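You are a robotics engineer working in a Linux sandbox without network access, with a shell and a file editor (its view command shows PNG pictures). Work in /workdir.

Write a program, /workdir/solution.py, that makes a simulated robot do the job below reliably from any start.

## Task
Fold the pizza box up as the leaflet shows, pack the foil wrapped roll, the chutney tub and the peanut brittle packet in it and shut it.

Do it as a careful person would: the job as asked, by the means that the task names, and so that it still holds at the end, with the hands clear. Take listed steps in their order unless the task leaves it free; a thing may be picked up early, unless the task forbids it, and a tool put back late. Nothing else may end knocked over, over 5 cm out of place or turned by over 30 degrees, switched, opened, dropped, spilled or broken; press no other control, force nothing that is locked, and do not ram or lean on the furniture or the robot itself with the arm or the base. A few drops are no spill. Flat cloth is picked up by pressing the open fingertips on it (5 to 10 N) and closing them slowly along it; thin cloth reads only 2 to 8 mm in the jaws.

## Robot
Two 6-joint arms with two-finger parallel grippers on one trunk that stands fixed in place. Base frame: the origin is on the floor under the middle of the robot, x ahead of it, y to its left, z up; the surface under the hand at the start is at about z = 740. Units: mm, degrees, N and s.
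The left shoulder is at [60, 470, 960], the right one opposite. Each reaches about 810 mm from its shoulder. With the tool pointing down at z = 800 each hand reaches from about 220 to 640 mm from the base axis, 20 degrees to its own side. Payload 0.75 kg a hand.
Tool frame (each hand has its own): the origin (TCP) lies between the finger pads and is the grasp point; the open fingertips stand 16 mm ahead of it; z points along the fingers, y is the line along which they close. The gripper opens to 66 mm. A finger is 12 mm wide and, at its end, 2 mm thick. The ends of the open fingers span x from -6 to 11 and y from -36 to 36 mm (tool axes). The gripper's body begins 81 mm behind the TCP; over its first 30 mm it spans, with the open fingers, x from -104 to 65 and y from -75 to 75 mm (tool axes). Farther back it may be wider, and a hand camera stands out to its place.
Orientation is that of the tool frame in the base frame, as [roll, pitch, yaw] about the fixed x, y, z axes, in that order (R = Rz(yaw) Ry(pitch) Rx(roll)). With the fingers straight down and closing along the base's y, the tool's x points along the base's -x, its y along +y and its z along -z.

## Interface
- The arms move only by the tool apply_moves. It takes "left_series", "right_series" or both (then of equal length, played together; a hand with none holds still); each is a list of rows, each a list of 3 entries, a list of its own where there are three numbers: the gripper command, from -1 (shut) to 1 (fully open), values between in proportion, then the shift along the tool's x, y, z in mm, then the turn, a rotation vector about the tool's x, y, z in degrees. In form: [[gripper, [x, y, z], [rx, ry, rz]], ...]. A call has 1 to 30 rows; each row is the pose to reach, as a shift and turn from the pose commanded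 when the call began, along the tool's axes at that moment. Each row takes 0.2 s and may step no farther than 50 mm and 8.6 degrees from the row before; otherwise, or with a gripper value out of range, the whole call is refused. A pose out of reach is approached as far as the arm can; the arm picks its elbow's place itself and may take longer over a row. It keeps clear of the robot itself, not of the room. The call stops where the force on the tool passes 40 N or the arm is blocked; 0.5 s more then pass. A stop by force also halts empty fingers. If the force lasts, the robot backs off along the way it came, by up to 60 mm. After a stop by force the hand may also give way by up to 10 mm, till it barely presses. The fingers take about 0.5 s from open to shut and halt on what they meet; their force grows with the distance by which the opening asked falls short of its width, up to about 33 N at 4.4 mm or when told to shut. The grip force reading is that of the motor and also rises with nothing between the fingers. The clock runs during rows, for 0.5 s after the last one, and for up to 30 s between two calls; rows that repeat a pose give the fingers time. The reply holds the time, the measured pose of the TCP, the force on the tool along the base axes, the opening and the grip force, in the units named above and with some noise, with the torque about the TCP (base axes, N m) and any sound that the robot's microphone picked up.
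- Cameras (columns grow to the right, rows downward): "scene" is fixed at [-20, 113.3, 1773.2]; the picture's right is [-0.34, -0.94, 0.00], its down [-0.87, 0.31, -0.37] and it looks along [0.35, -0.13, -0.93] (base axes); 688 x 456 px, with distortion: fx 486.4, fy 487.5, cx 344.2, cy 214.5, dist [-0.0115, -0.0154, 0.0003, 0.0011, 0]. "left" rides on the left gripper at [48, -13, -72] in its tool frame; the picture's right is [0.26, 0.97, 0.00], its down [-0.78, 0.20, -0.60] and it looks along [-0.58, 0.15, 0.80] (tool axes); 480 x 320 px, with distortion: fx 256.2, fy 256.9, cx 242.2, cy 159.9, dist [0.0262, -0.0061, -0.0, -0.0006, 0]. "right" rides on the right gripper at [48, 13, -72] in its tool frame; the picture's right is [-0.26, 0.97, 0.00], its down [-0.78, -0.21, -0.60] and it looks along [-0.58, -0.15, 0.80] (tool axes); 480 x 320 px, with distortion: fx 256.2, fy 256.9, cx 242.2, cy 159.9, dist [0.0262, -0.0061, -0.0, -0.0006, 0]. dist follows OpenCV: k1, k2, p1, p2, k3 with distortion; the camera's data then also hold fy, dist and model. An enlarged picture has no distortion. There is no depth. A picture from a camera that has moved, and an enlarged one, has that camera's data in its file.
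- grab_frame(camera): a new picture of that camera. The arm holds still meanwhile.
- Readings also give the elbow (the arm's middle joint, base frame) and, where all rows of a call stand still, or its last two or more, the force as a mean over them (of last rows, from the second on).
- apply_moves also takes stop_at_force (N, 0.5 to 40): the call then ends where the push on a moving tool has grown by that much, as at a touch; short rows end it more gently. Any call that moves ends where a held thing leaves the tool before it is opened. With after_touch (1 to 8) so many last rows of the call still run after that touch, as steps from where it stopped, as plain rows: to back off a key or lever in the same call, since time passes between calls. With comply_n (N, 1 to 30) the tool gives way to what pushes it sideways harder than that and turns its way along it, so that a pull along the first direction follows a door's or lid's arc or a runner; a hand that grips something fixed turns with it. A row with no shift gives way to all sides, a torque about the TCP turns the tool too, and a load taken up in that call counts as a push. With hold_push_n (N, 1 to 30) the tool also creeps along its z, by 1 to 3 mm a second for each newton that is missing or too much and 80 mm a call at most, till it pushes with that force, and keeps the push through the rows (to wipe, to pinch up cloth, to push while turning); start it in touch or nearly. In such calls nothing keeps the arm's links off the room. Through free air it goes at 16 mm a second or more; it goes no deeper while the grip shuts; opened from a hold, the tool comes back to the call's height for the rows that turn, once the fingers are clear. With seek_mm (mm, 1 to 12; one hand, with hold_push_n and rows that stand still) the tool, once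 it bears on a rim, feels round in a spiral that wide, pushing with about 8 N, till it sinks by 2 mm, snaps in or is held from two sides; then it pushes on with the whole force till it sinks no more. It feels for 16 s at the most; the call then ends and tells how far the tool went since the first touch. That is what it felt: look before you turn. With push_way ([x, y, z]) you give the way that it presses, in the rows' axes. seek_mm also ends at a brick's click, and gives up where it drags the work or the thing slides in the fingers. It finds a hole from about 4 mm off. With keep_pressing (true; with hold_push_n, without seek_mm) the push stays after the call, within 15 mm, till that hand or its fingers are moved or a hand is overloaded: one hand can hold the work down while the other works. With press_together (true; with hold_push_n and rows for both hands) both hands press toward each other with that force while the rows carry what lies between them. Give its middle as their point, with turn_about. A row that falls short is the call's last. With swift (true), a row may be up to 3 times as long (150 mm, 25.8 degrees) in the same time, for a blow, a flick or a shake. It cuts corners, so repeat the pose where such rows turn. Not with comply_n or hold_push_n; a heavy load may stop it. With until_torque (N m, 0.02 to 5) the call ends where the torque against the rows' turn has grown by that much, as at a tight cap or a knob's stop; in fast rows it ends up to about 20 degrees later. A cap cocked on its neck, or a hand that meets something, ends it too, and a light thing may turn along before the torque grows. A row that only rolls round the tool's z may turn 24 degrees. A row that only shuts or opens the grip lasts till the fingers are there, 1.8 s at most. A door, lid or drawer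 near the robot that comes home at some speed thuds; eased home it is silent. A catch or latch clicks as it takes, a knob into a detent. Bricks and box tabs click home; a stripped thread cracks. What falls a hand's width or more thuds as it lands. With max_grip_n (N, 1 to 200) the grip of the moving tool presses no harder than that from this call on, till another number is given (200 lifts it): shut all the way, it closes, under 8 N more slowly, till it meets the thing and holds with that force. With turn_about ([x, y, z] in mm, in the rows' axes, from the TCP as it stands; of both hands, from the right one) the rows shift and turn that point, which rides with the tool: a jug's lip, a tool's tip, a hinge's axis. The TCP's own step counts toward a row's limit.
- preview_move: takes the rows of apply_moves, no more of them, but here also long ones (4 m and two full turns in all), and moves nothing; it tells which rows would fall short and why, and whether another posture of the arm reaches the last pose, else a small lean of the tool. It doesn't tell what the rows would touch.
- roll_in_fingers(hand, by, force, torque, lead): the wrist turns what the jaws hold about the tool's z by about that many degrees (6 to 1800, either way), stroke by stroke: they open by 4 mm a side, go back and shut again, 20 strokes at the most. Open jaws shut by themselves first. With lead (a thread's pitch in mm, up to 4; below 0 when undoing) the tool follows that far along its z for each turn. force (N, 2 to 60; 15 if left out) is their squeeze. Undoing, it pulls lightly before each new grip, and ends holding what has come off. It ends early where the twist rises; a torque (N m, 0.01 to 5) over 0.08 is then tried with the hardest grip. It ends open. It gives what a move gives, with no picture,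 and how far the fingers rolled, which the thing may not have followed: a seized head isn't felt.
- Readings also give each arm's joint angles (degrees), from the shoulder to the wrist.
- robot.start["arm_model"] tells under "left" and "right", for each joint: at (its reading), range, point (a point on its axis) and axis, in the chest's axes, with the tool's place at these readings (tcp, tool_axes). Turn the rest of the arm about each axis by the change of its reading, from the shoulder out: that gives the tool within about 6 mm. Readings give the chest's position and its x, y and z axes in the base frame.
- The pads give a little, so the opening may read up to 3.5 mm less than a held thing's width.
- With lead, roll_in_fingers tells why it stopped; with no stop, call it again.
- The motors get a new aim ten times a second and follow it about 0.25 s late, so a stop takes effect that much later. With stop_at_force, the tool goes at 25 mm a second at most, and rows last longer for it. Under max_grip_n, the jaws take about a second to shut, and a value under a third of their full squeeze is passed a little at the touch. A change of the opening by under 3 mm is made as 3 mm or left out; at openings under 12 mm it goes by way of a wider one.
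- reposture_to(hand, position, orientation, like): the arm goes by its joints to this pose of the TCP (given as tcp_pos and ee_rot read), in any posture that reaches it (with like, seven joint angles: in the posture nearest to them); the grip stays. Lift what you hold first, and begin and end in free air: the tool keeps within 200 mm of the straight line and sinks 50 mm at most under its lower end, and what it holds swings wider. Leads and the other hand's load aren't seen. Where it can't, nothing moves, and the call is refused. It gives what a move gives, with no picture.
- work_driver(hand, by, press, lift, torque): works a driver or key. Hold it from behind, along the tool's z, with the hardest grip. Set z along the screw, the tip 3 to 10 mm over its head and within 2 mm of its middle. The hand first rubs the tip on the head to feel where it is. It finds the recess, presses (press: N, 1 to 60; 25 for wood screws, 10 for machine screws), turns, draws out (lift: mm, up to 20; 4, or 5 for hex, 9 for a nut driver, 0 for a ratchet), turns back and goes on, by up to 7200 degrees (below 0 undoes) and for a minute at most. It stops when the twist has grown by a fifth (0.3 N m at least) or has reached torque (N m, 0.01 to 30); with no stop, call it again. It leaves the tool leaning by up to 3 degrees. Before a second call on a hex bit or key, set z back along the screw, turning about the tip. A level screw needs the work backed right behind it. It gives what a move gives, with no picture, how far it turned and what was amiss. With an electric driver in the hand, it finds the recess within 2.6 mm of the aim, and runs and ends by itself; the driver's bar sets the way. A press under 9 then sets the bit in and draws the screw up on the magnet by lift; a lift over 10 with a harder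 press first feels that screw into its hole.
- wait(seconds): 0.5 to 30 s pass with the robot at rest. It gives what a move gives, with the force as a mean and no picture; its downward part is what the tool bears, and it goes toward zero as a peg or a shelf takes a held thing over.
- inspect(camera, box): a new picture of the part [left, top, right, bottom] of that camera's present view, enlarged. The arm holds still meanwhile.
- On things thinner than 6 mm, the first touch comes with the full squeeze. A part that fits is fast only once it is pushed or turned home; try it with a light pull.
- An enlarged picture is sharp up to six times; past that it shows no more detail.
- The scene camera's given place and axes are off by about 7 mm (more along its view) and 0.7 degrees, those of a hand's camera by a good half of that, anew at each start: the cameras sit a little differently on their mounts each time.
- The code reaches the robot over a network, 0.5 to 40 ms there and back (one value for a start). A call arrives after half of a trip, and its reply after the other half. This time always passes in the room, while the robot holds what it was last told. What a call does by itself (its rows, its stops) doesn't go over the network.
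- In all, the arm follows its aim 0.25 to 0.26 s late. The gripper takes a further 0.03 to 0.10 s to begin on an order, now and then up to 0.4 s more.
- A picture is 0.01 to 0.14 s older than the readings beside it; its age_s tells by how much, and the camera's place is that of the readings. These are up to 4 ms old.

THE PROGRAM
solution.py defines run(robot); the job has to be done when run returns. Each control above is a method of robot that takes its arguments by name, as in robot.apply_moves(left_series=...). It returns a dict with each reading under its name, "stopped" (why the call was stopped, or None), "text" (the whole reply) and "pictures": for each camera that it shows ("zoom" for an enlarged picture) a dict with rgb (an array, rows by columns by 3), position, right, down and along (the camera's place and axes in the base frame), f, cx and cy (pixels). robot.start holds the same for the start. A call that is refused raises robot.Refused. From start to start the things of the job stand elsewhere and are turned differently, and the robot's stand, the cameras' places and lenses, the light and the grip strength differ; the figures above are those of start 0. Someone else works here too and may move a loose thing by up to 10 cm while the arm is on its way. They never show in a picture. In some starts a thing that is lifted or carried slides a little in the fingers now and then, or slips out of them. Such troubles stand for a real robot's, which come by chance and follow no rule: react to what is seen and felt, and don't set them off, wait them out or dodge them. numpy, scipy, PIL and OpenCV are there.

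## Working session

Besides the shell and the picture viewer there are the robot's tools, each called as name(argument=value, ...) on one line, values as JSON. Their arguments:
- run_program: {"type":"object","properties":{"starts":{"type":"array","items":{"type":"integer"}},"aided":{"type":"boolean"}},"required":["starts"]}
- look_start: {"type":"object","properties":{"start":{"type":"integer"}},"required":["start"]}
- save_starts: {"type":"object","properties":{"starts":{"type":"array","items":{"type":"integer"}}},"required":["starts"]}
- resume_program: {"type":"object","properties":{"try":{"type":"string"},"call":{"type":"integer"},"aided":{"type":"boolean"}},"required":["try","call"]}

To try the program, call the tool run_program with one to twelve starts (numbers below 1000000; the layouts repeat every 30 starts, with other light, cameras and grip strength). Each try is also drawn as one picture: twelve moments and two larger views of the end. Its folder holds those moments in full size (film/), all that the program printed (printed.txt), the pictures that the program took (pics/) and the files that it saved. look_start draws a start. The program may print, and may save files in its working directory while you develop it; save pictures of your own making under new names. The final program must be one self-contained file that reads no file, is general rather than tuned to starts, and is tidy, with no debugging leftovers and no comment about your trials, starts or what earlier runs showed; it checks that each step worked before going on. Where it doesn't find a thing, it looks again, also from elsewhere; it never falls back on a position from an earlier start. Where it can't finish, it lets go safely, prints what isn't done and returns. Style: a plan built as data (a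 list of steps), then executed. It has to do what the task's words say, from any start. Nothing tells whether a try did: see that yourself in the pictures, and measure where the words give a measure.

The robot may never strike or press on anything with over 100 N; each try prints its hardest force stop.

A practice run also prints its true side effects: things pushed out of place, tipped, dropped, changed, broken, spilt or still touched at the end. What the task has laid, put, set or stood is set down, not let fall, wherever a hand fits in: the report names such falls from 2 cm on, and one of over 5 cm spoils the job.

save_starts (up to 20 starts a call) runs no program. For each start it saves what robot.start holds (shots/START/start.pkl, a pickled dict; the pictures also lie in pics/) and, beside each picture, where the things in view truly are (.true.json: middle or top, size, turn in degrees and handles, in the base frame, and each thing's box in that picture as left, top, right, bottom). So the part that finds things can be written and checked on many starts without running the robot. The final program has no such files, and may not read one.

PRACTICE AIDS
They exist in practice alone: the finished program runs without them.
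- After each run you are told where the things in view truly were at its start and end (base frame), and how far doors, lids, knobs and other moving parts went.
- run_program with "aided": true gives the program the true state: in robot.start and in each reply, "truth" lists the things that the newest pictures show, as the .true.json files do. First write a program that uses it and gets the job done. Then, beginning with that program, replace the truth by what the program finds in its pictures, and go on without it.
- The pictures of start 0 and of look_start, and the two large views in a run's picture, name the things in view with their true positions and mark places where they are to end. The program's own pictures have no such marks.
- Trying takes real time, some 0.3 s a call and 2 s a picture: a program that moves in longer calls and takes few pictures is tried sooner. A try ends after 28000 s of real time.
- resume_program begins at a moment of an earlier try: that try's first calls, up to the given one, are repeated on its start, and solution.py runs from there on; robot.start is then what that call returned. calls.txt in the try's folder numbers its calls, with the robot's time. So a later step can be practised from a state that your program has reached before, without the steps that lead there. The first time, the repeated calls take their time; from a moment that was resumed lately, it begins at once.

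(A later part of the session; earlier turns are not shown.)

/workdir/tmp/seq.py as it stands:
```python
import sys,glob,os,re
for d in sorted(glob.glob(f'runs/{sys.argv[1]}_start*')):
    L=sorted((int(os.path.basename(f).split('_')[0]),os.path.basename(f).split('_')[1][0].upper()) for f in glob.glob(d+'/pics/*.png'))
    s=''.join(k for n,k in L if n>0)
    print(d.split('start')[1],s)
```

```bash
cd /workdir && cat tmp/ends.py && python3 tmp/ends.py 137; python3 tmp/seq.py 137 | cut -c1-300
```

```text
import sys,glob,cv2,numpy as np,os
run=sys.argv[1]; P=[];Q=[]
for d in sorted(glob.glob(f'runs/{run}_start*')):
    L=sorted(glob.glob(d+'/pics/*_left.png'),key=lambda f:int(os.path.basename(f).split('_')[0]))
    for out,f in((P,L[-2]),(Q,L[-1])):
        im=cv2.resize(cv2.imread(f),(390,260)); cv2.putText(im,d.split('start')[1],(4,20),0,.7,(255,255,255),2); out.append(im)
for name,A in(('packed',P),('shut',Q)):
    while len(A)%4: A.append(np.zeros_like(A[0]))
    cv2.imwrite(f'tmp/{name}.png',np.vstack([np.hstack(A[i:i+4]) for i in range(0,len(A),4)]))
198 SZLLLRRRZSLZSLSSLSSLSZLLLRRRZLZLZRZRZZRZZRZRZZRZZZRZZLZZZLZZLZZLZSSSZZRZRZZRZZRZRZZRZRZRZZRZZZZZZSLZLSLZLSLZLZZLZZ
199 SZLLLRRRZSLLSLSLLSLSLZSLLSLZZLLLRRRZLZLZRZRZZRZRZZRZZRZZRZZLZZZLZZLZZLZSLSLSLZZRZRZZZRZRZRZRZZRZRZRZZRZZZZZZSLLZLSLLZLSLLZLZZLZZ
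200 SZLLLRRRZSLSSLSSLLSZZLLLRRRZLZZLZRZRZZRZRZRZRZZRZZRZZLZZZLZZLZZLZSSSZZRZRZZZRZRZRZZRZRZRZZRZZZZZZSLZLSLZLSLLZLZZLZZ
201 SZLLLRRRZSLSSLSSLSZZZLLLRRRZLZZLZRZRZZRZZRZRZRZZRZZZRZZLZZZLZZLZZLZSSSZZRZRZZRZRZRZZRZRZRZZRZZZZZZSLZLSLZLSLZLZZLZZ
202 SZLLLRRRZSLSSLSSLSZZZLLLRRRZLZLZRZRZZRZZRZRZZRZZRZZZRZZLZZZLZZLZZLZSSSZZRZRZZRZZRZRZRZZRZRZRZZRZZZZZZSLZLSLZLSLLZLZZLZZ
203 SZLLLRRRZSLSSLSSZLLLRRRZLZLZRZRZZRZRZRZRZRZZRZZRZZZRZZLZZZLZZLZZLZSSSZZRZRZZRZRZRZZRZRZRZZRZZZZZZSLZLSLZLSLZLZZLZZ
204 SZLLLRRRZSSLSSLZZLLLRRRZLZLZRZRZZRZZRZRZZRZZZRZZLZZZLZZLZZLZSSSLZZRZRZZZRZRZRZZRZRZRZZRZZZZZZSLZLSLZLSLLZLZZLZZ
205 SZLLLRRRZSLSSLSSLSZZLLLRRRZLZZLZRZRZRZZZRZRZRZZRZZRZZLZZZLZZLZZLZSSSZZRZRZZRZRZRZZRZRZRZZRZZZZZZSLZLSLZLSLZLZZLZZ
206 SZLLLRRRZSLSSLSSLSZZZLLLRRRZLZLZRZRZZRZZRZRZZRZZRZZLZZZLZZLZZLZSSSZZRZRZZRZRZRZZRZRZRZZRZZZZZZSLZSLLLZLSLZLSLZLZZLZZ
207 SZLLLRRRZSLSSLSSZZZLLLRRRZLZLZRZRZZRZZRZRZZRZZRZZLZZZLZZLZZLZSSSZZRZRZZZRZRZRZRZZRZRZRZRZZZRZZZZZSLZLSLZLSLZLZZLZZ
208 SZLLLRRRZSLSSLSSLLSZLLLRRRZLZLZRZRZZZRZRZRZRZZRZZZRZZLZZZLZZLZZLZSSSZZRZRZZZRZRZRZRZZRZRZRZZRZZZZZZSLZLSLZLSLZLZZLZZ
209 SZLLLRRRZSLSSSZZLLLRRRZLZLZRZRZZRZZRZRZRZZRZZRZZLZZZLZZLZZLZSSSZZRZRZZZRZRZRZZRZRZRZZRZZZZZZSLZLSLZLSLLZLZZLZZ
```

View /workdir/tmp/packed.png

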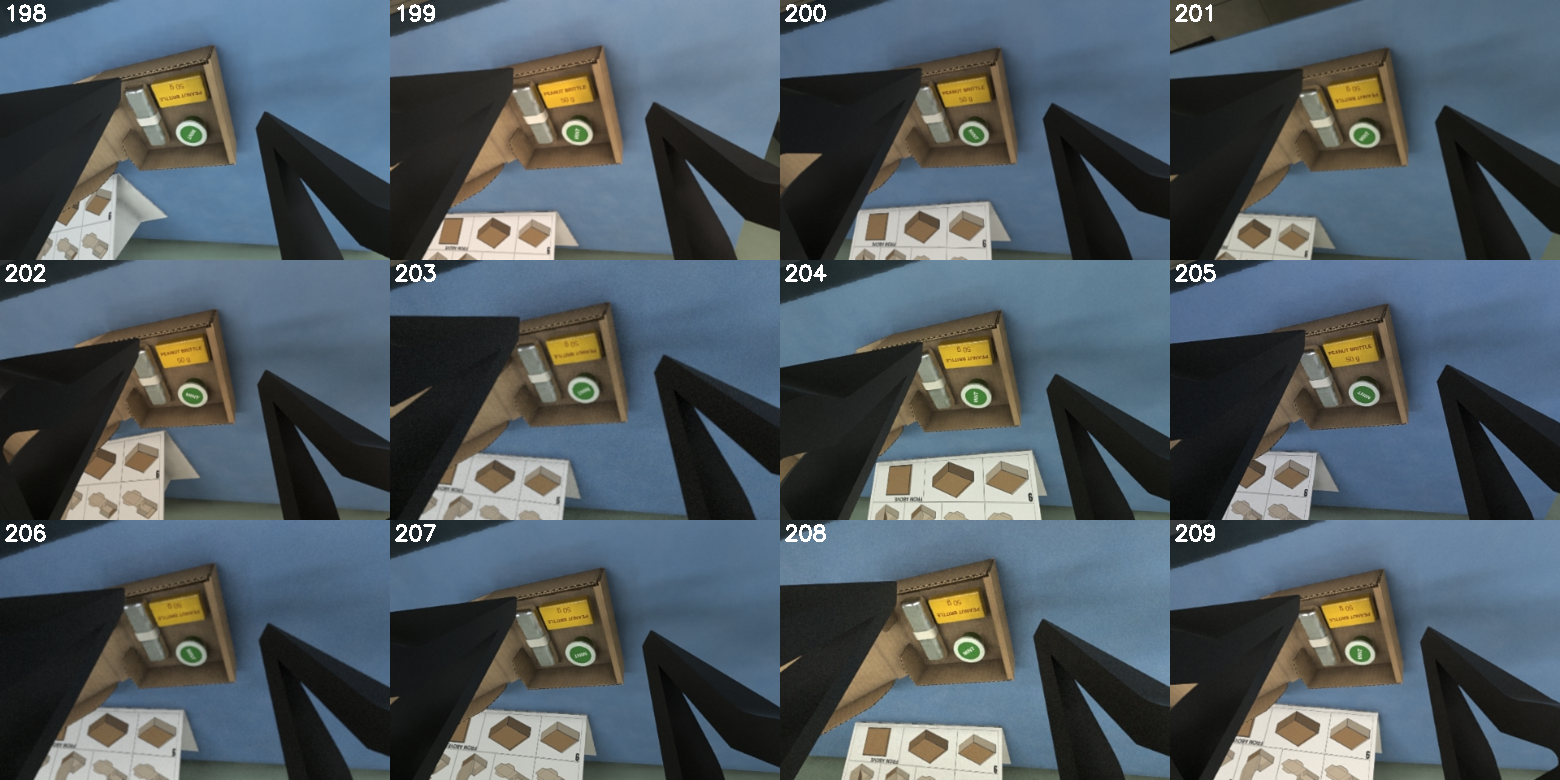

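View /workdir/tmp/shut.png

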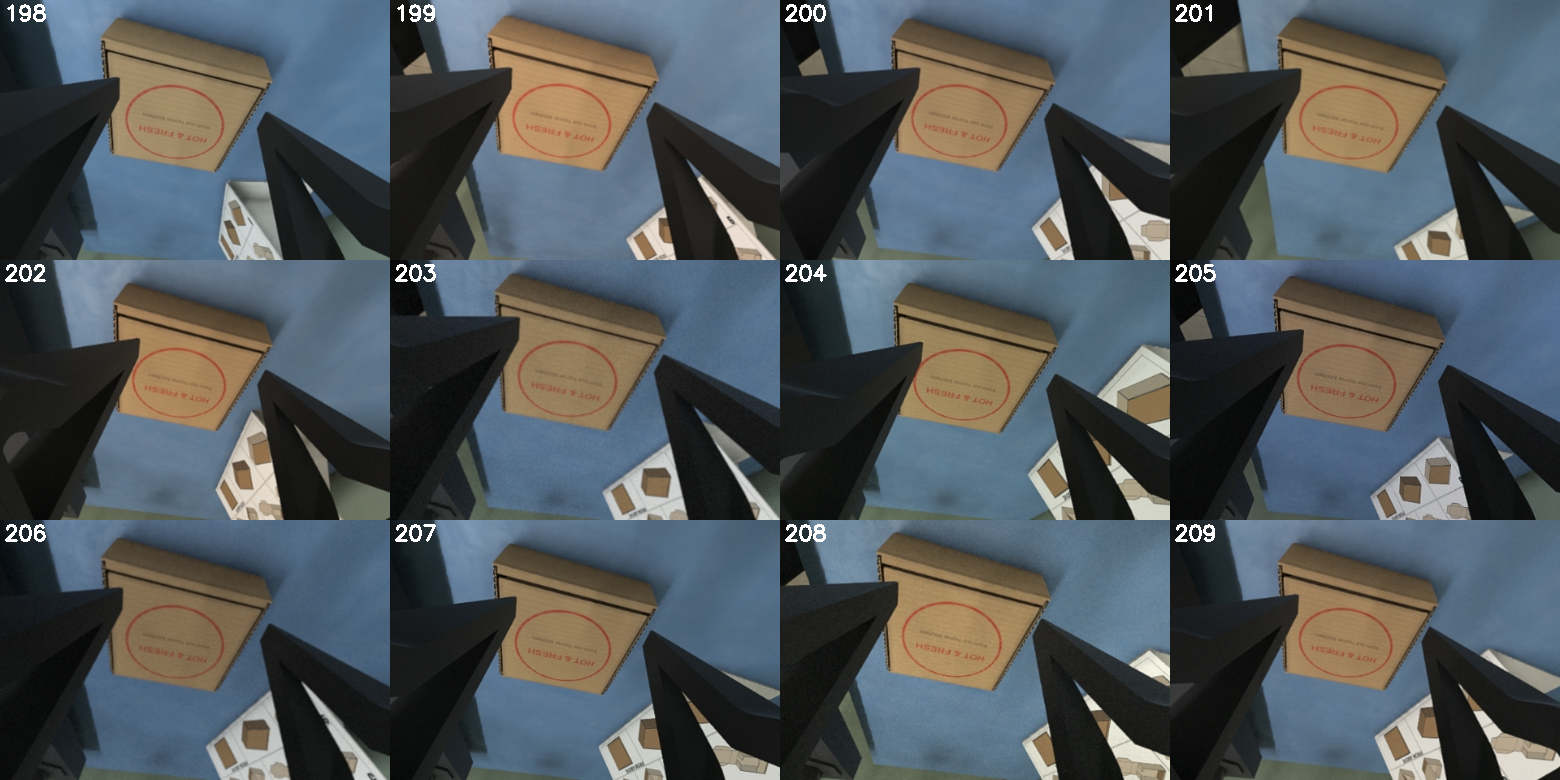

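```bash
cd /workdir && ls runs/137_start199 && head -5 runs/137_start199/calls.txt | cut -c1-300 && grep -n -i -E "stop" runs/137_start199/calls.txt | cut -c1-200 | head -10; cat tmp/seq.py; grep -n -i -E "grab_frame|inspect" runs/137_start206/calls.txt | tail -22 | cut -c1-140
```

```text
calls.txt
film
film.png
pics
printed.txt
solution.py
1 0.8 s reposture_to
2 1.5 s reposture_to
3 6.7 s apply_moves
4 6.7 s grab_frame
5 7.6 s inspect
import sys,glob,os,re
for d in sorted(glob.glob(f'runs/{sys.argv[1]}_start*')):
    L=sorted((int(os.path.basename(f).split('_')[0]),os.path.basename(f).split('_')[1][0].upper()) for f in glob.glob(d+'/pics/*.png'))
    s=''.join(k for n,k in L if n>0)
    print(d.split('start')[1],s)
708:708 1595.2 s grab_frame
712:712 1604.7 s grab_frame
722:722 1625.7 s inspect
723:723 1625.9 s grab_frame
726:726 1629.0 s grab_frame
729:729 1634.3 s grab_frame
734:734 1649.6 s grab_frame
746:746 1675.8 s inspect
749:749 1679.8 s grab_frame
751:751 1683.5 s grab_frame
754:754 1687.6 s grab_frame
767:767 1709.5 s inspect
770:770 1713.2 s grab_frame
772:772 1716.2 s grab_frame
776:776 1726.0 s grab_frame
788:788 1749.7 s inspect
791:791 1753.7 s grab_frame
799:799 1767.3 s inspect
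807:807 1787.6 s inspect
825:825 1835.0 s grab_frame
827:827 1839.6 s inspect
842:842 1869.7 s inspect
```

```bash
cd /workdir && sed -n 1,520p solution.py
```

```text
"""Folds a pizza box from its flat blank, packs three items in it and shuts it.

A model of the blank is fitted to the pictures. The fit gives the box's pose, the angle of every crease and the errors
of the cameras and the arms. PLAN, at the end, lists the steps; each is checked and, if need be, tried again.
Units: mm, degrees and N.
"""
import re
from collections import namedtuple
from itertools import product

import cv2
import numpy as np
from scipy.ndimage import map_coordinates
from scipy.spatial import cKDTree
from scipy.spatial.transform import Rotation

TABLE = 740.0
CARD = 2.8
HANDS = ("left", "right")
TIP = np.array([2.5, 0.0, 16.0])      # middle of the shut fingertips, tool frame
JAW = 66.0


class Trouble(Exception):
    """A step cannot be finished."""


class OutOfReach(Trouble):
    """An arm falls short of a pose. `remedy` is the way in which the work had better be shifted."""

    def __init__(self, text, remedy):
        super().__init__(text)
        self.remedy = remedy


# ---------------------------------------------------------------- poses

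def vec(*a):
    return np.array(a, float)


def unit(v):
    return np.asarray(v, float) / np.linalg.norm(v)


def rodrigues(v):
    return cv2.Rodrigues(np.asarray(v, float))[0]


def rotvec(R):
    return Rotation.from_matrix(R).as_rotvec()


def spin(axis, degrees):
    return rodrigues(np.radians(degrees) * unit(axis))


def pose(p=(0, 0, 0), R=np.eye(3)):
    T = np.eye(4)
    T[:3, :3], T[:3, 3] = R, p
    return T


def nudge(x):
    """Pose from a shift and a rotation vector."""
    return pose(x[:3], rodrigues(x[3:6]))


def hinge(point, axis, degrees):
    R = spin(axis, degrees)
    return pose(point - R @ point, R)


def apply(T, P):
    return np.asarray(P, float) @ T[:3, :3].T + T[:3, 3]


def aim(along, camera_side):
    """Tool axes with the fingers pointing `along` and the hand's camera toward `camera_side`."""
    z = unit(along)
    x = unit(camera_side - z * (z @ camera_side))
    return np.c_[x, np.cross(z, x), z]


def blend(A, B, t):
    turn = rodrigues(t * rotvec(A[:3, :3].T @ B[:3, :3]))
    return pose(A[:3, 3] + t * (B[:3, 3] - A[:3, 3]), A[:3, :3] @ turn)


def gap(A, B):
    """Distance (mm) and angle (degrees) between two poses."""
    return np.linalg.norm(A[:3, 3] - B[:3, 3]), np.degrees(np.linalg.norm(rotvec(A[:3, :3].T @ B[:3, :3])))


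X, Y, Z = np.eye(3)
DOWN = aim(-Z, -X)
inv = np.linalg.inv


# ---------------------------------------------------------------- the blank
# Box frame: origin under the middle of the floor panel, y toward the front wall, z up.

def both_halves(half):
    return half + [(-x, y) for x, y in half[::-1]]


def make_panels():
    """name -> (parent, point on the crease, crease axis, outline when flat)"""
    panels = {
        "floor": (None, None, None, both_halves([(81.5, -86.5), (81.5, 86.5)])),
        "front": ("floor", (0, 86.5), X, both_halves([(81.5, 86.5), (82.7, 93), (82.7, 137.6)])),
        "top": ("front", (0, 137.6), X, both_halves([(78.5, 137.6), (78.5, 144.3)])),
        "inner": ("top", (0, 144.3), X, both_halves(
            [(78.5, 144.3), (75.5, 192), (62, 192), (60, 195), (30, 195), (28, 192)])),
        "back": ("floor", (0, -86.5), -X, both_halves([(81, -137.7), (81, -86.5)])),
        "lid": ("back", (0, -137.7), -X, both_halves([(77, -300), (77, -137.7)])),
        "flap": ("lid", (0, -300), -X, both_halves([(60, -343), (71.5, -300)])),
    }
    side = [(81.5, -83.2), (132, -83.2), (132, 83.2), (81.5, 83.2)]
    ear = [(84.7, 83.2), (130.2, 83.2), (130.2, 121), (120.2, 142), (84.7, 142)]
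    wing = [(77, -293), (119.6, -277), (119.6, -191), (111, -175), (101, -160), (92, -150.5), (84, -145.5), (77, -144)]
    for s, name in SIDES.items():
        def put(points, sy=1):
            return [(s * x, sy * y) for x, y in points][::s * sy]
        panels[name + " side"] = ("floor", (s * 81.5, 0), -s * Y, put(side))
        panels[name + " front ear"] = (name + " side", (0, 83.2), X, put(ear))
        panels[name + " back ear"] = (name + " side", (0, -83.2), -X, put(ear, -1))
        panels[name + " wing"] = ("lid", (s * 77, 0), -s * Y, put(wing))
    return panels


SIDES = {1: "far", -1: "near"}
PANELS = make_panels()
CREASES = list(PANELS)[1:]
SLOTS = [[(s * x, y) for x, y in [(26.5, 77), (26.5, 81.5), (63, 81.5), (63, 77)]][::s] for s in SIDES]


def panel_poses(angles):
    """Where each flat panel has gone, in the box frame, at these crease angles."""
    poses = {"floor": np.eye(4)}
    for name in CREASES:
        parent, point, axis, _ = PANELS[name]
        poses[name] = poses[parent] @ hinge(vec(*point, CARD / 2), axis, angles.get(name, 0.0))
    return poses


def carried_by(name, crease):
    return name is not None and (name == crease or carried_by(PANELS[name][0], crease))


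def sample_edges():
    points, tangents, owners = [], [], []
    for i, (name, panel) in enumerate(PANELS.items()):
        for outline in [panel[3]] + (SLOTS if name == "floor" else []):
            outline = np.array(outline, float)
            for a, b in zip(outline, np.roll(outline, -1, 0)):
                n = max(1, int(np.linalg.norm(b - a) / 1.5))
                for z in (0, CARD):
                    points += [[*(a + (k + 0.5) / n * (b - a)), z] for k in range(n)]
                    tangents += [[*unit(b - a), 0]] * n
                    owners += [i] * n
    return np.array(points), np.array(tangents), np.array(owners)


EDGE_POINTS, EDGE_TANGENTS, EDGE_OWNERS = sample_edges()
CARRIED = np.array([[carried_by(name, crease) for crease in CREASES] for name in PANELS])


# ---------------------------------------------------------------- the arms

class Chain:
    """Kinematics of one arm; joint angles in degrees."""
    USED = [0, 1, 3, 4, 5, 6]
    GIVE = vec(0.2, 0.15, 0.1, 0.57, 0.33, 0.5)             # degrees per N m
    FRICTION = vec(0.13, 0.12, 0.19, 0.19, 0.18, 0.15)      # degrees
    FRICTION_PER_LOAD = vec(0, 0.095, 0.07, 0, 0, 0)

    def __init__(self, model, chest):
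        def pick(key):
            return np.array(model[key], float)[self.USED]
        self.zero, self.range = pick("at"), pick("range")
        self.points = pick("point") + chest
        self.axes = np.array([unit(a) for a in pick("axis")])
        self.tool = pose(model["tcp"] + chest, Rotation.from_matrix(np.transpose(model["tool_axes"])).as_matrix())

    def forward(self, q):
        """Tool pose, and a point on and the direction of each joint axis."""
        T, points, axes = np.eye(4), [], []
        for point, axis, angle in zip(self.points, self.axes, q - self.zero):
            points.append(apply(T, point))
            axes.append(T[:3, :3] @ axis)
            T = T @ hinge(point, axis, angle)
        return T @ self.tool, np.array(points), np.array(axes)

    def solve(self, goal, q):
        """Joint angles near q that reach the goal, or None."""
        q = np.array(q, float)
        for _ in range(40):
            T, points, axes = self.forward(q)
            miss = np.r_[goal[:3, 3] - T[:3, 3], 200 * cv2.Rodrigues(goal[:3, :3] @ T[:3, :3].T)[0].ravel()]
            if np.linalg.norm(miss) < 0.05:
                return q
            J = np.r_[np.cross(axes, T[:3, 3] - points).T, 200 * axes.T]
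            step = np.linalg.solve(J.T @ J + 10 * np.eye(6), J.T @ miss)
            q += np.degrees(step * min(1, 0.3 / np.abs(step).max()))
        return None

    def lag(self, q, push):
        """Degrees by which each joint gives under the arm's weight and a push (N) of the fingertips,
        and by which friction holds it back."""
        T, points, axes = self.forward(q)
        loads = [(points[1:3].mean(0), -7.8 * Z), (points[2:4].mean(0), -4.9 * Z), (points[3:5].mean(0), -3.9 * Z),
                 (points[4] + 100 * T[:3, 2], -6.6 * Z), (apply(T, TIP), -push)]
        torque = vec(*(sum(np.cross(at - points[j], force) @ axes[j] for at, force in loads[max(j - 1, 0):]) / 1000
                       for j in range(6)))
        return self.GIVE * torque, self.FRICTION + self.FRICTION_PER_LOAD * np.abs(torque)

    def natural(self, goal):
        """A first guess at the elbow-up posture for a goal."""
        reach = apply(goal, (0, 0, -200)) - self.points[1]
        start = self.points[4] - self.points[1]
        swing = np.degrees(np.arctan2(np.cross(start, reach)[2], start[:2] @ reach[:2])) * self.axes[0][2]
        q = vec(self.zero[0] + swing, 30, 85, 0, 65, 0)
        T, _, axes = self.forward(q)
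        q[5] = np.degrees(np.arctan2(np.cross(T[:3, 0], goal[:3, 0]) @ axes[5], T[:3, 0] @ goal[:3, 0]))
        return q

    def margin(self, q):
        """Degrees left to the nearest joint limit or to a straight elbow."""
        if q is None:
            return -90.0
        return min((q - self.range[:, 0]).min(), (self.range[:, 1] - q).min(), q[2] - 20)


# ---------------------------------------------------------------- pictures

def sample(image, uv):
    return map_coordinates(image, uv.T[::-1], order=1, mode="nearest")


def is_table(warmth, green, light):
    return (warmth < 0.2) & (light > -0.8)


def is_card(warmth, green, light):
    return (warmth > 0.6) & (warmth < 1.4) & (green < 0.17) & (light > -1.1)


def is_yellow(warmth, green, light):
    return (warmth > 1.0) & (green > 0.17)


def is_green(warmth, green, light):
    return (warmth < 1.0) & (green > 0.27) & (light > -0.45)


def is_pale(warmth, green, light):
    return (warmth > 0.24) & (warmth < 0.62) & (np.abs(green) < 0.15) & (light > -0.35)


ROOM = np.array([[140.0, 780.0], [-800.0, 600.0]])      # x and y range of the maps


def cells(points, step):
    """Column and row of points in a map."""
    return ((np.asarray(points)[..., :2] - ROOM[:, 0]) / step)[..., ::-1]


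def places(mask, step):
    return np.argwhere(mask) * step + ROOM[:, 0]


def disc(radius):
    return cv2.getStructuringElement(cv2.MORPH_ELLIPSE, (2 * int(radius) + 1,) * 2)


def around(mask, thinnest, reach):
    """The cells within `reach` of a mask's core, which lies `thinnest` cells inside its edge."""
    return cv2.dilate(cv2.erode(mask.astype(np.uint8), disc(thinnest)), disc(reach)) > 0


def blobs(mask, opening, closing):
    """The filled patches of a mask, as contours."""
    mask = cv2.morphologyEx(mask.astype(np.uint8), cv2.MORPH_CLOSE, disc(closing))
    mask = cv2.morphologyEx(mask, cv2.MORPH_OPEN, disc(opening))
    return cv2.findContours(mask, cv2.RETR_EXTERNAL, cv2.CHAIN_APPROX_NONE)[0]


class View:
    """One picture with its camera's data. Colours are taken as log ratios to the table's blue, which is free of the
    camera's cast; edge points are kept undistorted, about the picture's centre."""

    def __init__(self, camera, picture):
        self.camera, self.rgb, self.f = camera, picture["rgb"], picture["f"]
        self.K = np.array([[self.f, 0, picture["cx"]], [0, picture.get("fy", self.f), picture["cy"]], [0, 0, 1.0]])
        self.dist = np.array(picture.get("dist", np.zeros(5)), float)
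        axes = np.c_[picture["right"], picture["down"], picture["along"]]
        self.given = pose(picture["position"], Rotation.from_matrix(axes).as_matrix())
        self.smooth = cv2.GaussianBlur(self.rgb.astype(np.float32), (0, 0), 0.7) + 8
        red, green, blue = np.log(self.smooth).transpose(2, 0, 1)
        tones = np.dstack([red - blue, green - (red + blue) / 2, green])
        lit = tones[green > np.percentile(green, 80) - 0.7]
        table = np.median(lit[lit[:, 0] < np.percentile(lit[:, 0], 3) + 0.15], axis=0)
        self.tones = tones - table
        self.tones[(self.smooth.max(2) > 252) & (self.smooth.min(2) > 200)] = 0.4, 0, 0.8      # blown out: white
        self.tint = self.smooth[..., 0] - self.smooth[..., 2] * np.exp(table[0] + 0.4)
        self.q = self.width = self.outline = None

    def ideal(self, uv):
        if not len(uv):
            return np.zeros((0, 2))
        return cv2.undistortPoints(np.asarray(uv, float).reshape(-1, 1, 2), self.K, self.dist).reshape(-1, 2) * self.f

    def pixels(self, in_camera):
        points = np.asarray(in_camera, float).reshape(-1, 1, 3)
        return cv2.projectPoints(points, np.zeros(3), np.zeros(3), self.K, self.dist)[0].reshape(-1, 2)

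    def card_outline(self):
        """Points where brown card borders on the blue table, with outward normals."""
        tint, found = self.tint, []
        for across, (a, b) in enumerate(((tint[:-1], tint[1:]), (tint[:, :-1], tint[:, 1:]))):
            v, u = np.nonzero(a * b < 0)
            t = a[v, u] / (a[v, u] - b[v, u])
            found.append(np.c_[u + t * across, v + t * (1 - across)])
        uv = np.vstack(found)
        gy, gx = np.gradient(cv2.GaussianBlur(np.clip(self.tones[..., 0], 0, 0.8), (0, 0), 1.2))
        n = -np.c_[sample(gx, uv), sample(gy, uv)]
        n /= np.linalg.norm(n, axis=1)[:, None] + 1e-9

        def tones(depth):
            return [sample(tone, uv - depth * n) for tone in self.tones.transpose(2, 0, 1)]

        good = (is_card(*tones(2)) | is_card(*tones(3.5))) & (is_table(*tones(-2)) | is_table(*tones(-3.5)))
        good &= ~is_yellow(*tones(5))
        return self.ideal(uv[good]), n[good]

    def from_above(self, eye, height, step):
        """The tones on a level plane, as maps over x and y; not-a-number where the picture doesn't reach."""
        x, y = np.meshgrid(*(np.arange(low, high, step) for low, high in ROOM), indexing="ij")
        P = apply(inv(eye), np.dstack([x, y, np.full(x.shape, height)]))
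        xy = P[..., :2] / np.maximum(P[..., 2:], 1)
        r2 = np.square(xy).sum(2, keepdims=True)
        uv = xy * (1 + self.dist[0] * r2 + self.dist[1] * r2 ** 2) * np.diag(self.K)[:2] + self.K[:2, 2]
        uv = np.where(r2 < 2, uv, -9).astype(np.float32)
        maps = cv2.remap(self.tones, uv, None, cv2.INTER_LINEAR, borderValue=(np.nan,) * 3)
        return maps.transpose(2, 0, 1)

    def dark_outline(self):
        """Points where something black borders on anything lighter, with outward normals."""
        light = self.smooth.sum(2)
        level = np.log(light)
        v, u = np.nonzero(cv2.Canny(np.clip((level - 3) * 60, 0, 255).astype(np.uint8), 25, 60, L2gradient=True))
        gy, gx = np.gradient(level)
        uv, n = np.c_[u, v].astype(float), np.c_[gx[v, u], gy[v, u]]
        n /= np.linalg.norm(n, axis=1)[:, None] + 1e-9
        dark, bright = sample(light, uv - 4 * n), sample(light, uv + 4 * n)
        good = (bright > 1.6 * dark) & (dark < 0.5 * np.percentile(light, 85))
        uv, n, half = uv[good], n[good], (dark + bright)[good] / 2
        for _ in range(3):
            slope = np.maximum(sample(light, uv + n / 2) - sample(light, uv - n / 2), 1)
            uv = uv + n * np.clip((half - sample(light, uv)) / slope, -1, 1)[:, None]
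        return self.ideal(uv), n


def project_edges(points, tangents, f):
    """Ideal pixels and picture normals of edge points given in the camera's frame."""
    xy = points[:, :2] / np.maximum(points[:, 2:], 1)
    way = tangents[:, :2] - xy * tangents[:, 2:]
    way /= np.linalg.norm(way, axis=1)[:, None] + 1e-9
    return xy * f, np.c_[way[:, 1], -way[:, 0]]


def finger_edges(width):
    """Points and tangents along the outline of both fingertips, tool frame."""
    points, tangents = [], []
    for s in (1, -1):
        y = width / 2 + 0.1
        for a, b in (((7.2, y + 2.86, 16), (13.5, y + 14.9, -14)), ((-1.5, y, 16), (6.5, y, 16)),
                     ((-2.3, y, 16), (-14.5, y + 3.5, -19))):
            a, b = vec(*a) * (1, s, 1), vec(*b) * (1, s, 1)
            points += [a + t * (b - a) for t in np.linspace(0.08, 0.92, 25)]
            tangents += [b - a] * 25
    return np.array(points), np.array(tangents)


def placed_edges(poses, which=slice(None)):
    T = np.array(list(poses.values()))[EDGE_OWNERS[which]]
    points = np.einsum("nij,nj->ni", T[:, :3, :3], EDGE_POINTS[which]) + T[:, :3, 3]
    return points, np.einsum("nij,nj->ni", T[:, :3, :3], EDGE_TANGENTS[which])


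def silhouette(view, poses):
    """Edge points on the box's outer outline: indices, ideal pixels, outward normals. Poses: camera frame."""
    points, tangents = placed_edges(poses)
    xy, n = project_edges(points, tangents, view.f)
    border = 80
    origin = view.K[:2, 2] + border
    mask = np.zeros([2 * (size + 2 * border) for size in view.rgb.shape[:2]], np.uint8)

    def corners(name, outline, heights):
        P = apply(poses[name], [(x, y, z) for z in heights for x, y in outline])
        return ((P[:, :2] / np.maximum(P[:, 2:], 10) * view.f + origin) * 32).clip(-1e7, 1e7).astype(np.int32)

    for name, panel in PANELS.items():
        if name == "inner":
            for z in (0, CARD / 2, CARD):
                cv2.fillPoly(mask, [corners(name, panel[3], [z])], 1, shift=4)
        else:
            cv2.fillConvexPoly(mask, cv2.convexHull(corners(name, panel[3], (0, CARD))), 1, shift=4)
        for slot in SLOTS if name == "floor" else ():
            cv2.fillConvexPoly(mask, corners(name, slot, [CARD / 2]), 0, shift=4)

    def bare(p):
        u, v = np.round((p + origin) * 2).clip(-1, 1e6).astype(int).T
        inside = (u >= 0) & (v >= 0) & (u < mask.shape[1]) & (v < mask.shape[0])
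        return inside & (mask[v * inside, u * inside] == 0)

    ahead, behind = bare(xy + n), bare(xy - n)
    which = np.nonzero((ahead != behind) & (points[:, 2] > 15))[0]
    return which, xy[which], np.where(ahead[:, None], n, -n)[which]


def pair(xy, n, other_xy, other_n, radius):
    """For each edge point the nearest like-facing other one, and whether it is near enough."""
    weight = 2 * radius + 3
    far, nearest = cKDTree(np.c_[other_xy, weight * other_n]).query(np.c_[xy, weight * n])
    return nearest, far < 2.5 * radius + 3


def pixel_slopes(points, n, f):
    """How far an edge moves along its normal for each mm that its point moves in the camera's frame."""
    return np.c_[n, -(n * points[:, :2]).sum(1) / points[:, 2]] * f / points[:, 2:]


GOOD_FIT = 0.6      # share of an outline that has to match


class Belief:
    """Joint estimate, with covariance, of the arms' and cameras' errors, the box's pose and its crease angles."""
    JOINTS = {"left": slice(0, 6), "right": slice(6, 12)}
    FOOT = {"left": slice(12, 18), "right": slice(18, 24)}
    MOUNT = {"left": slice(24, 30), "right": slice(30, 36), "scene": slice(36, 42)}
    BOX = slice(42, 48)
    FOLDS = slice(48, 48 + len(CREASES))
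    JITTER = slice(FOLDS.stop, FOLDS.stop + 6)

    def __init__(self, chains):
        self.chains = chains
        self.x = np.zeros(self.JITTER.stop)
        joints, foot = [1.0, 1.0, 1.2, 2.5, 2.5, 2.5], [1.5] * 3 + [0.003] * 3
        mount, scene = [3, 3, 6] + [0.005] * 3, [6, 6, 12] + [0.012] * 3
        spread = joints * 2 + foot * 2 + mount * 2 + scene + [1] * 6 + [0.1] * len(CREASES) + [1] * 6
        self.P = np.diag(np.square(spread))

    def reset(self, part, value, spread):
        """Forget what is known about a part of the state and start it anew."""
        self.x[part] = value
        self.P[part, :] = 0
        self.P[:, part] = 0
        self.P[part, part] = np.diag(np.square(np.broadcast_to(spread, self.x[part].shape)))

    def put(self, box):
        """The box should have come to this pose."""
        self.reset(self.BOX, [*box[:3, 3], 0, 0, np.arctan2(box[1, 0], box[0, 0])], [10, 10, 0.2, 1e-3, 1e-3, 0.05])

    def loosen(self, shift, turn):
        """The box may have slid on the table."""
        self.P[self.BOX, self.BOX] += np.diag(np.square([shift, shift, 0, 0, 0, np.radians(turn)]))

    def expect(self, crease, angle, spread):
        i = self.FOLDS.start + CREASES.index(crease)
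        self.reset(slice(i, i + 1), angle, spread)

    @property
    def box(self):
        b = self.x[self.BOX]
        return pose(b[:3], rodrigues([b[3], b[4], 0]) @ rodrigues(b[5] * Z))

    @property
    def angles(self):
        return dict(zip(CREASES, self.x[self.FOLDS]))

    def outline(self):
        poses = panel_poses(self.angles)
        return np.vstack([apply(self.box @ poses[name], [(x, y, 0) for x, y in PANELS[name][3]]) for name in PANELS])

    def foot(self, hand):
        shoulder = pose(self.chains[hand].points[1])
        return shoulder @ nudge(self.x[self.FOOT[hand]]) @ inv(shoulder)

    def correction(self, hand, q):
        """Turns a pose as read at joint readings q into the true one."""
        chain = self.chains[hand]
        return self.foot(hand) @ chain.forward(q + self.x[self.JOINTS[hand]])[0] @ inv(chain.forward(q)[0])

    def joints_for(self, hand, goal, q):
        """Joint readings near q at which the tool truly stands at the goal, or None."""
        offsets = self.x[self.JOINTS[hand]]
        true = self.chains[hand].solve(inv(self.foot(hand)) @ goal, q + offsets)
        return None if true is None else true - offsets

    def eye(self, view):
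        """True pose of the camera that took a picture."""
        T = view.given @ nudge(self.x[self.MOUNT[view.camera]]) @ nudge(self.x[self.JITTER])
        return T if view.camera == "scene" else self.correction(view.camera, view.q) @ T

    def eye_slopes(self, view):
        """Shift and turn of the camera, in its own axes, for each entry of the state."""
        G = np.zeros((6, len(self.x)))
        G[:, self.MOUNT[view.camera]] = G[:, self.JITTER] = np.eye(6)
        if view.camera != "scene":
            T = self.eye(view)
            _, points, axes = self.chains[view.camera].forward(view.q)
            back = np.kron(np.eye(2), T[:3, :3].T)
            G[:, self.JOINTS[view.camera]] = back @ np.radians(np.c_[np.cross(axes, T[:3, 3] - points), axes]).T
            lever = np.cross(np.eye(3), T[:3, 3] - points[1]).T
            G[:, self.FOOT[view.camera]] = back @ np.block([[np.eye(3), lever], [np.zeros((3, 3)), np.eye(3)]])
        return G

    def refine(self, measure, radii, offset=0.0):
```

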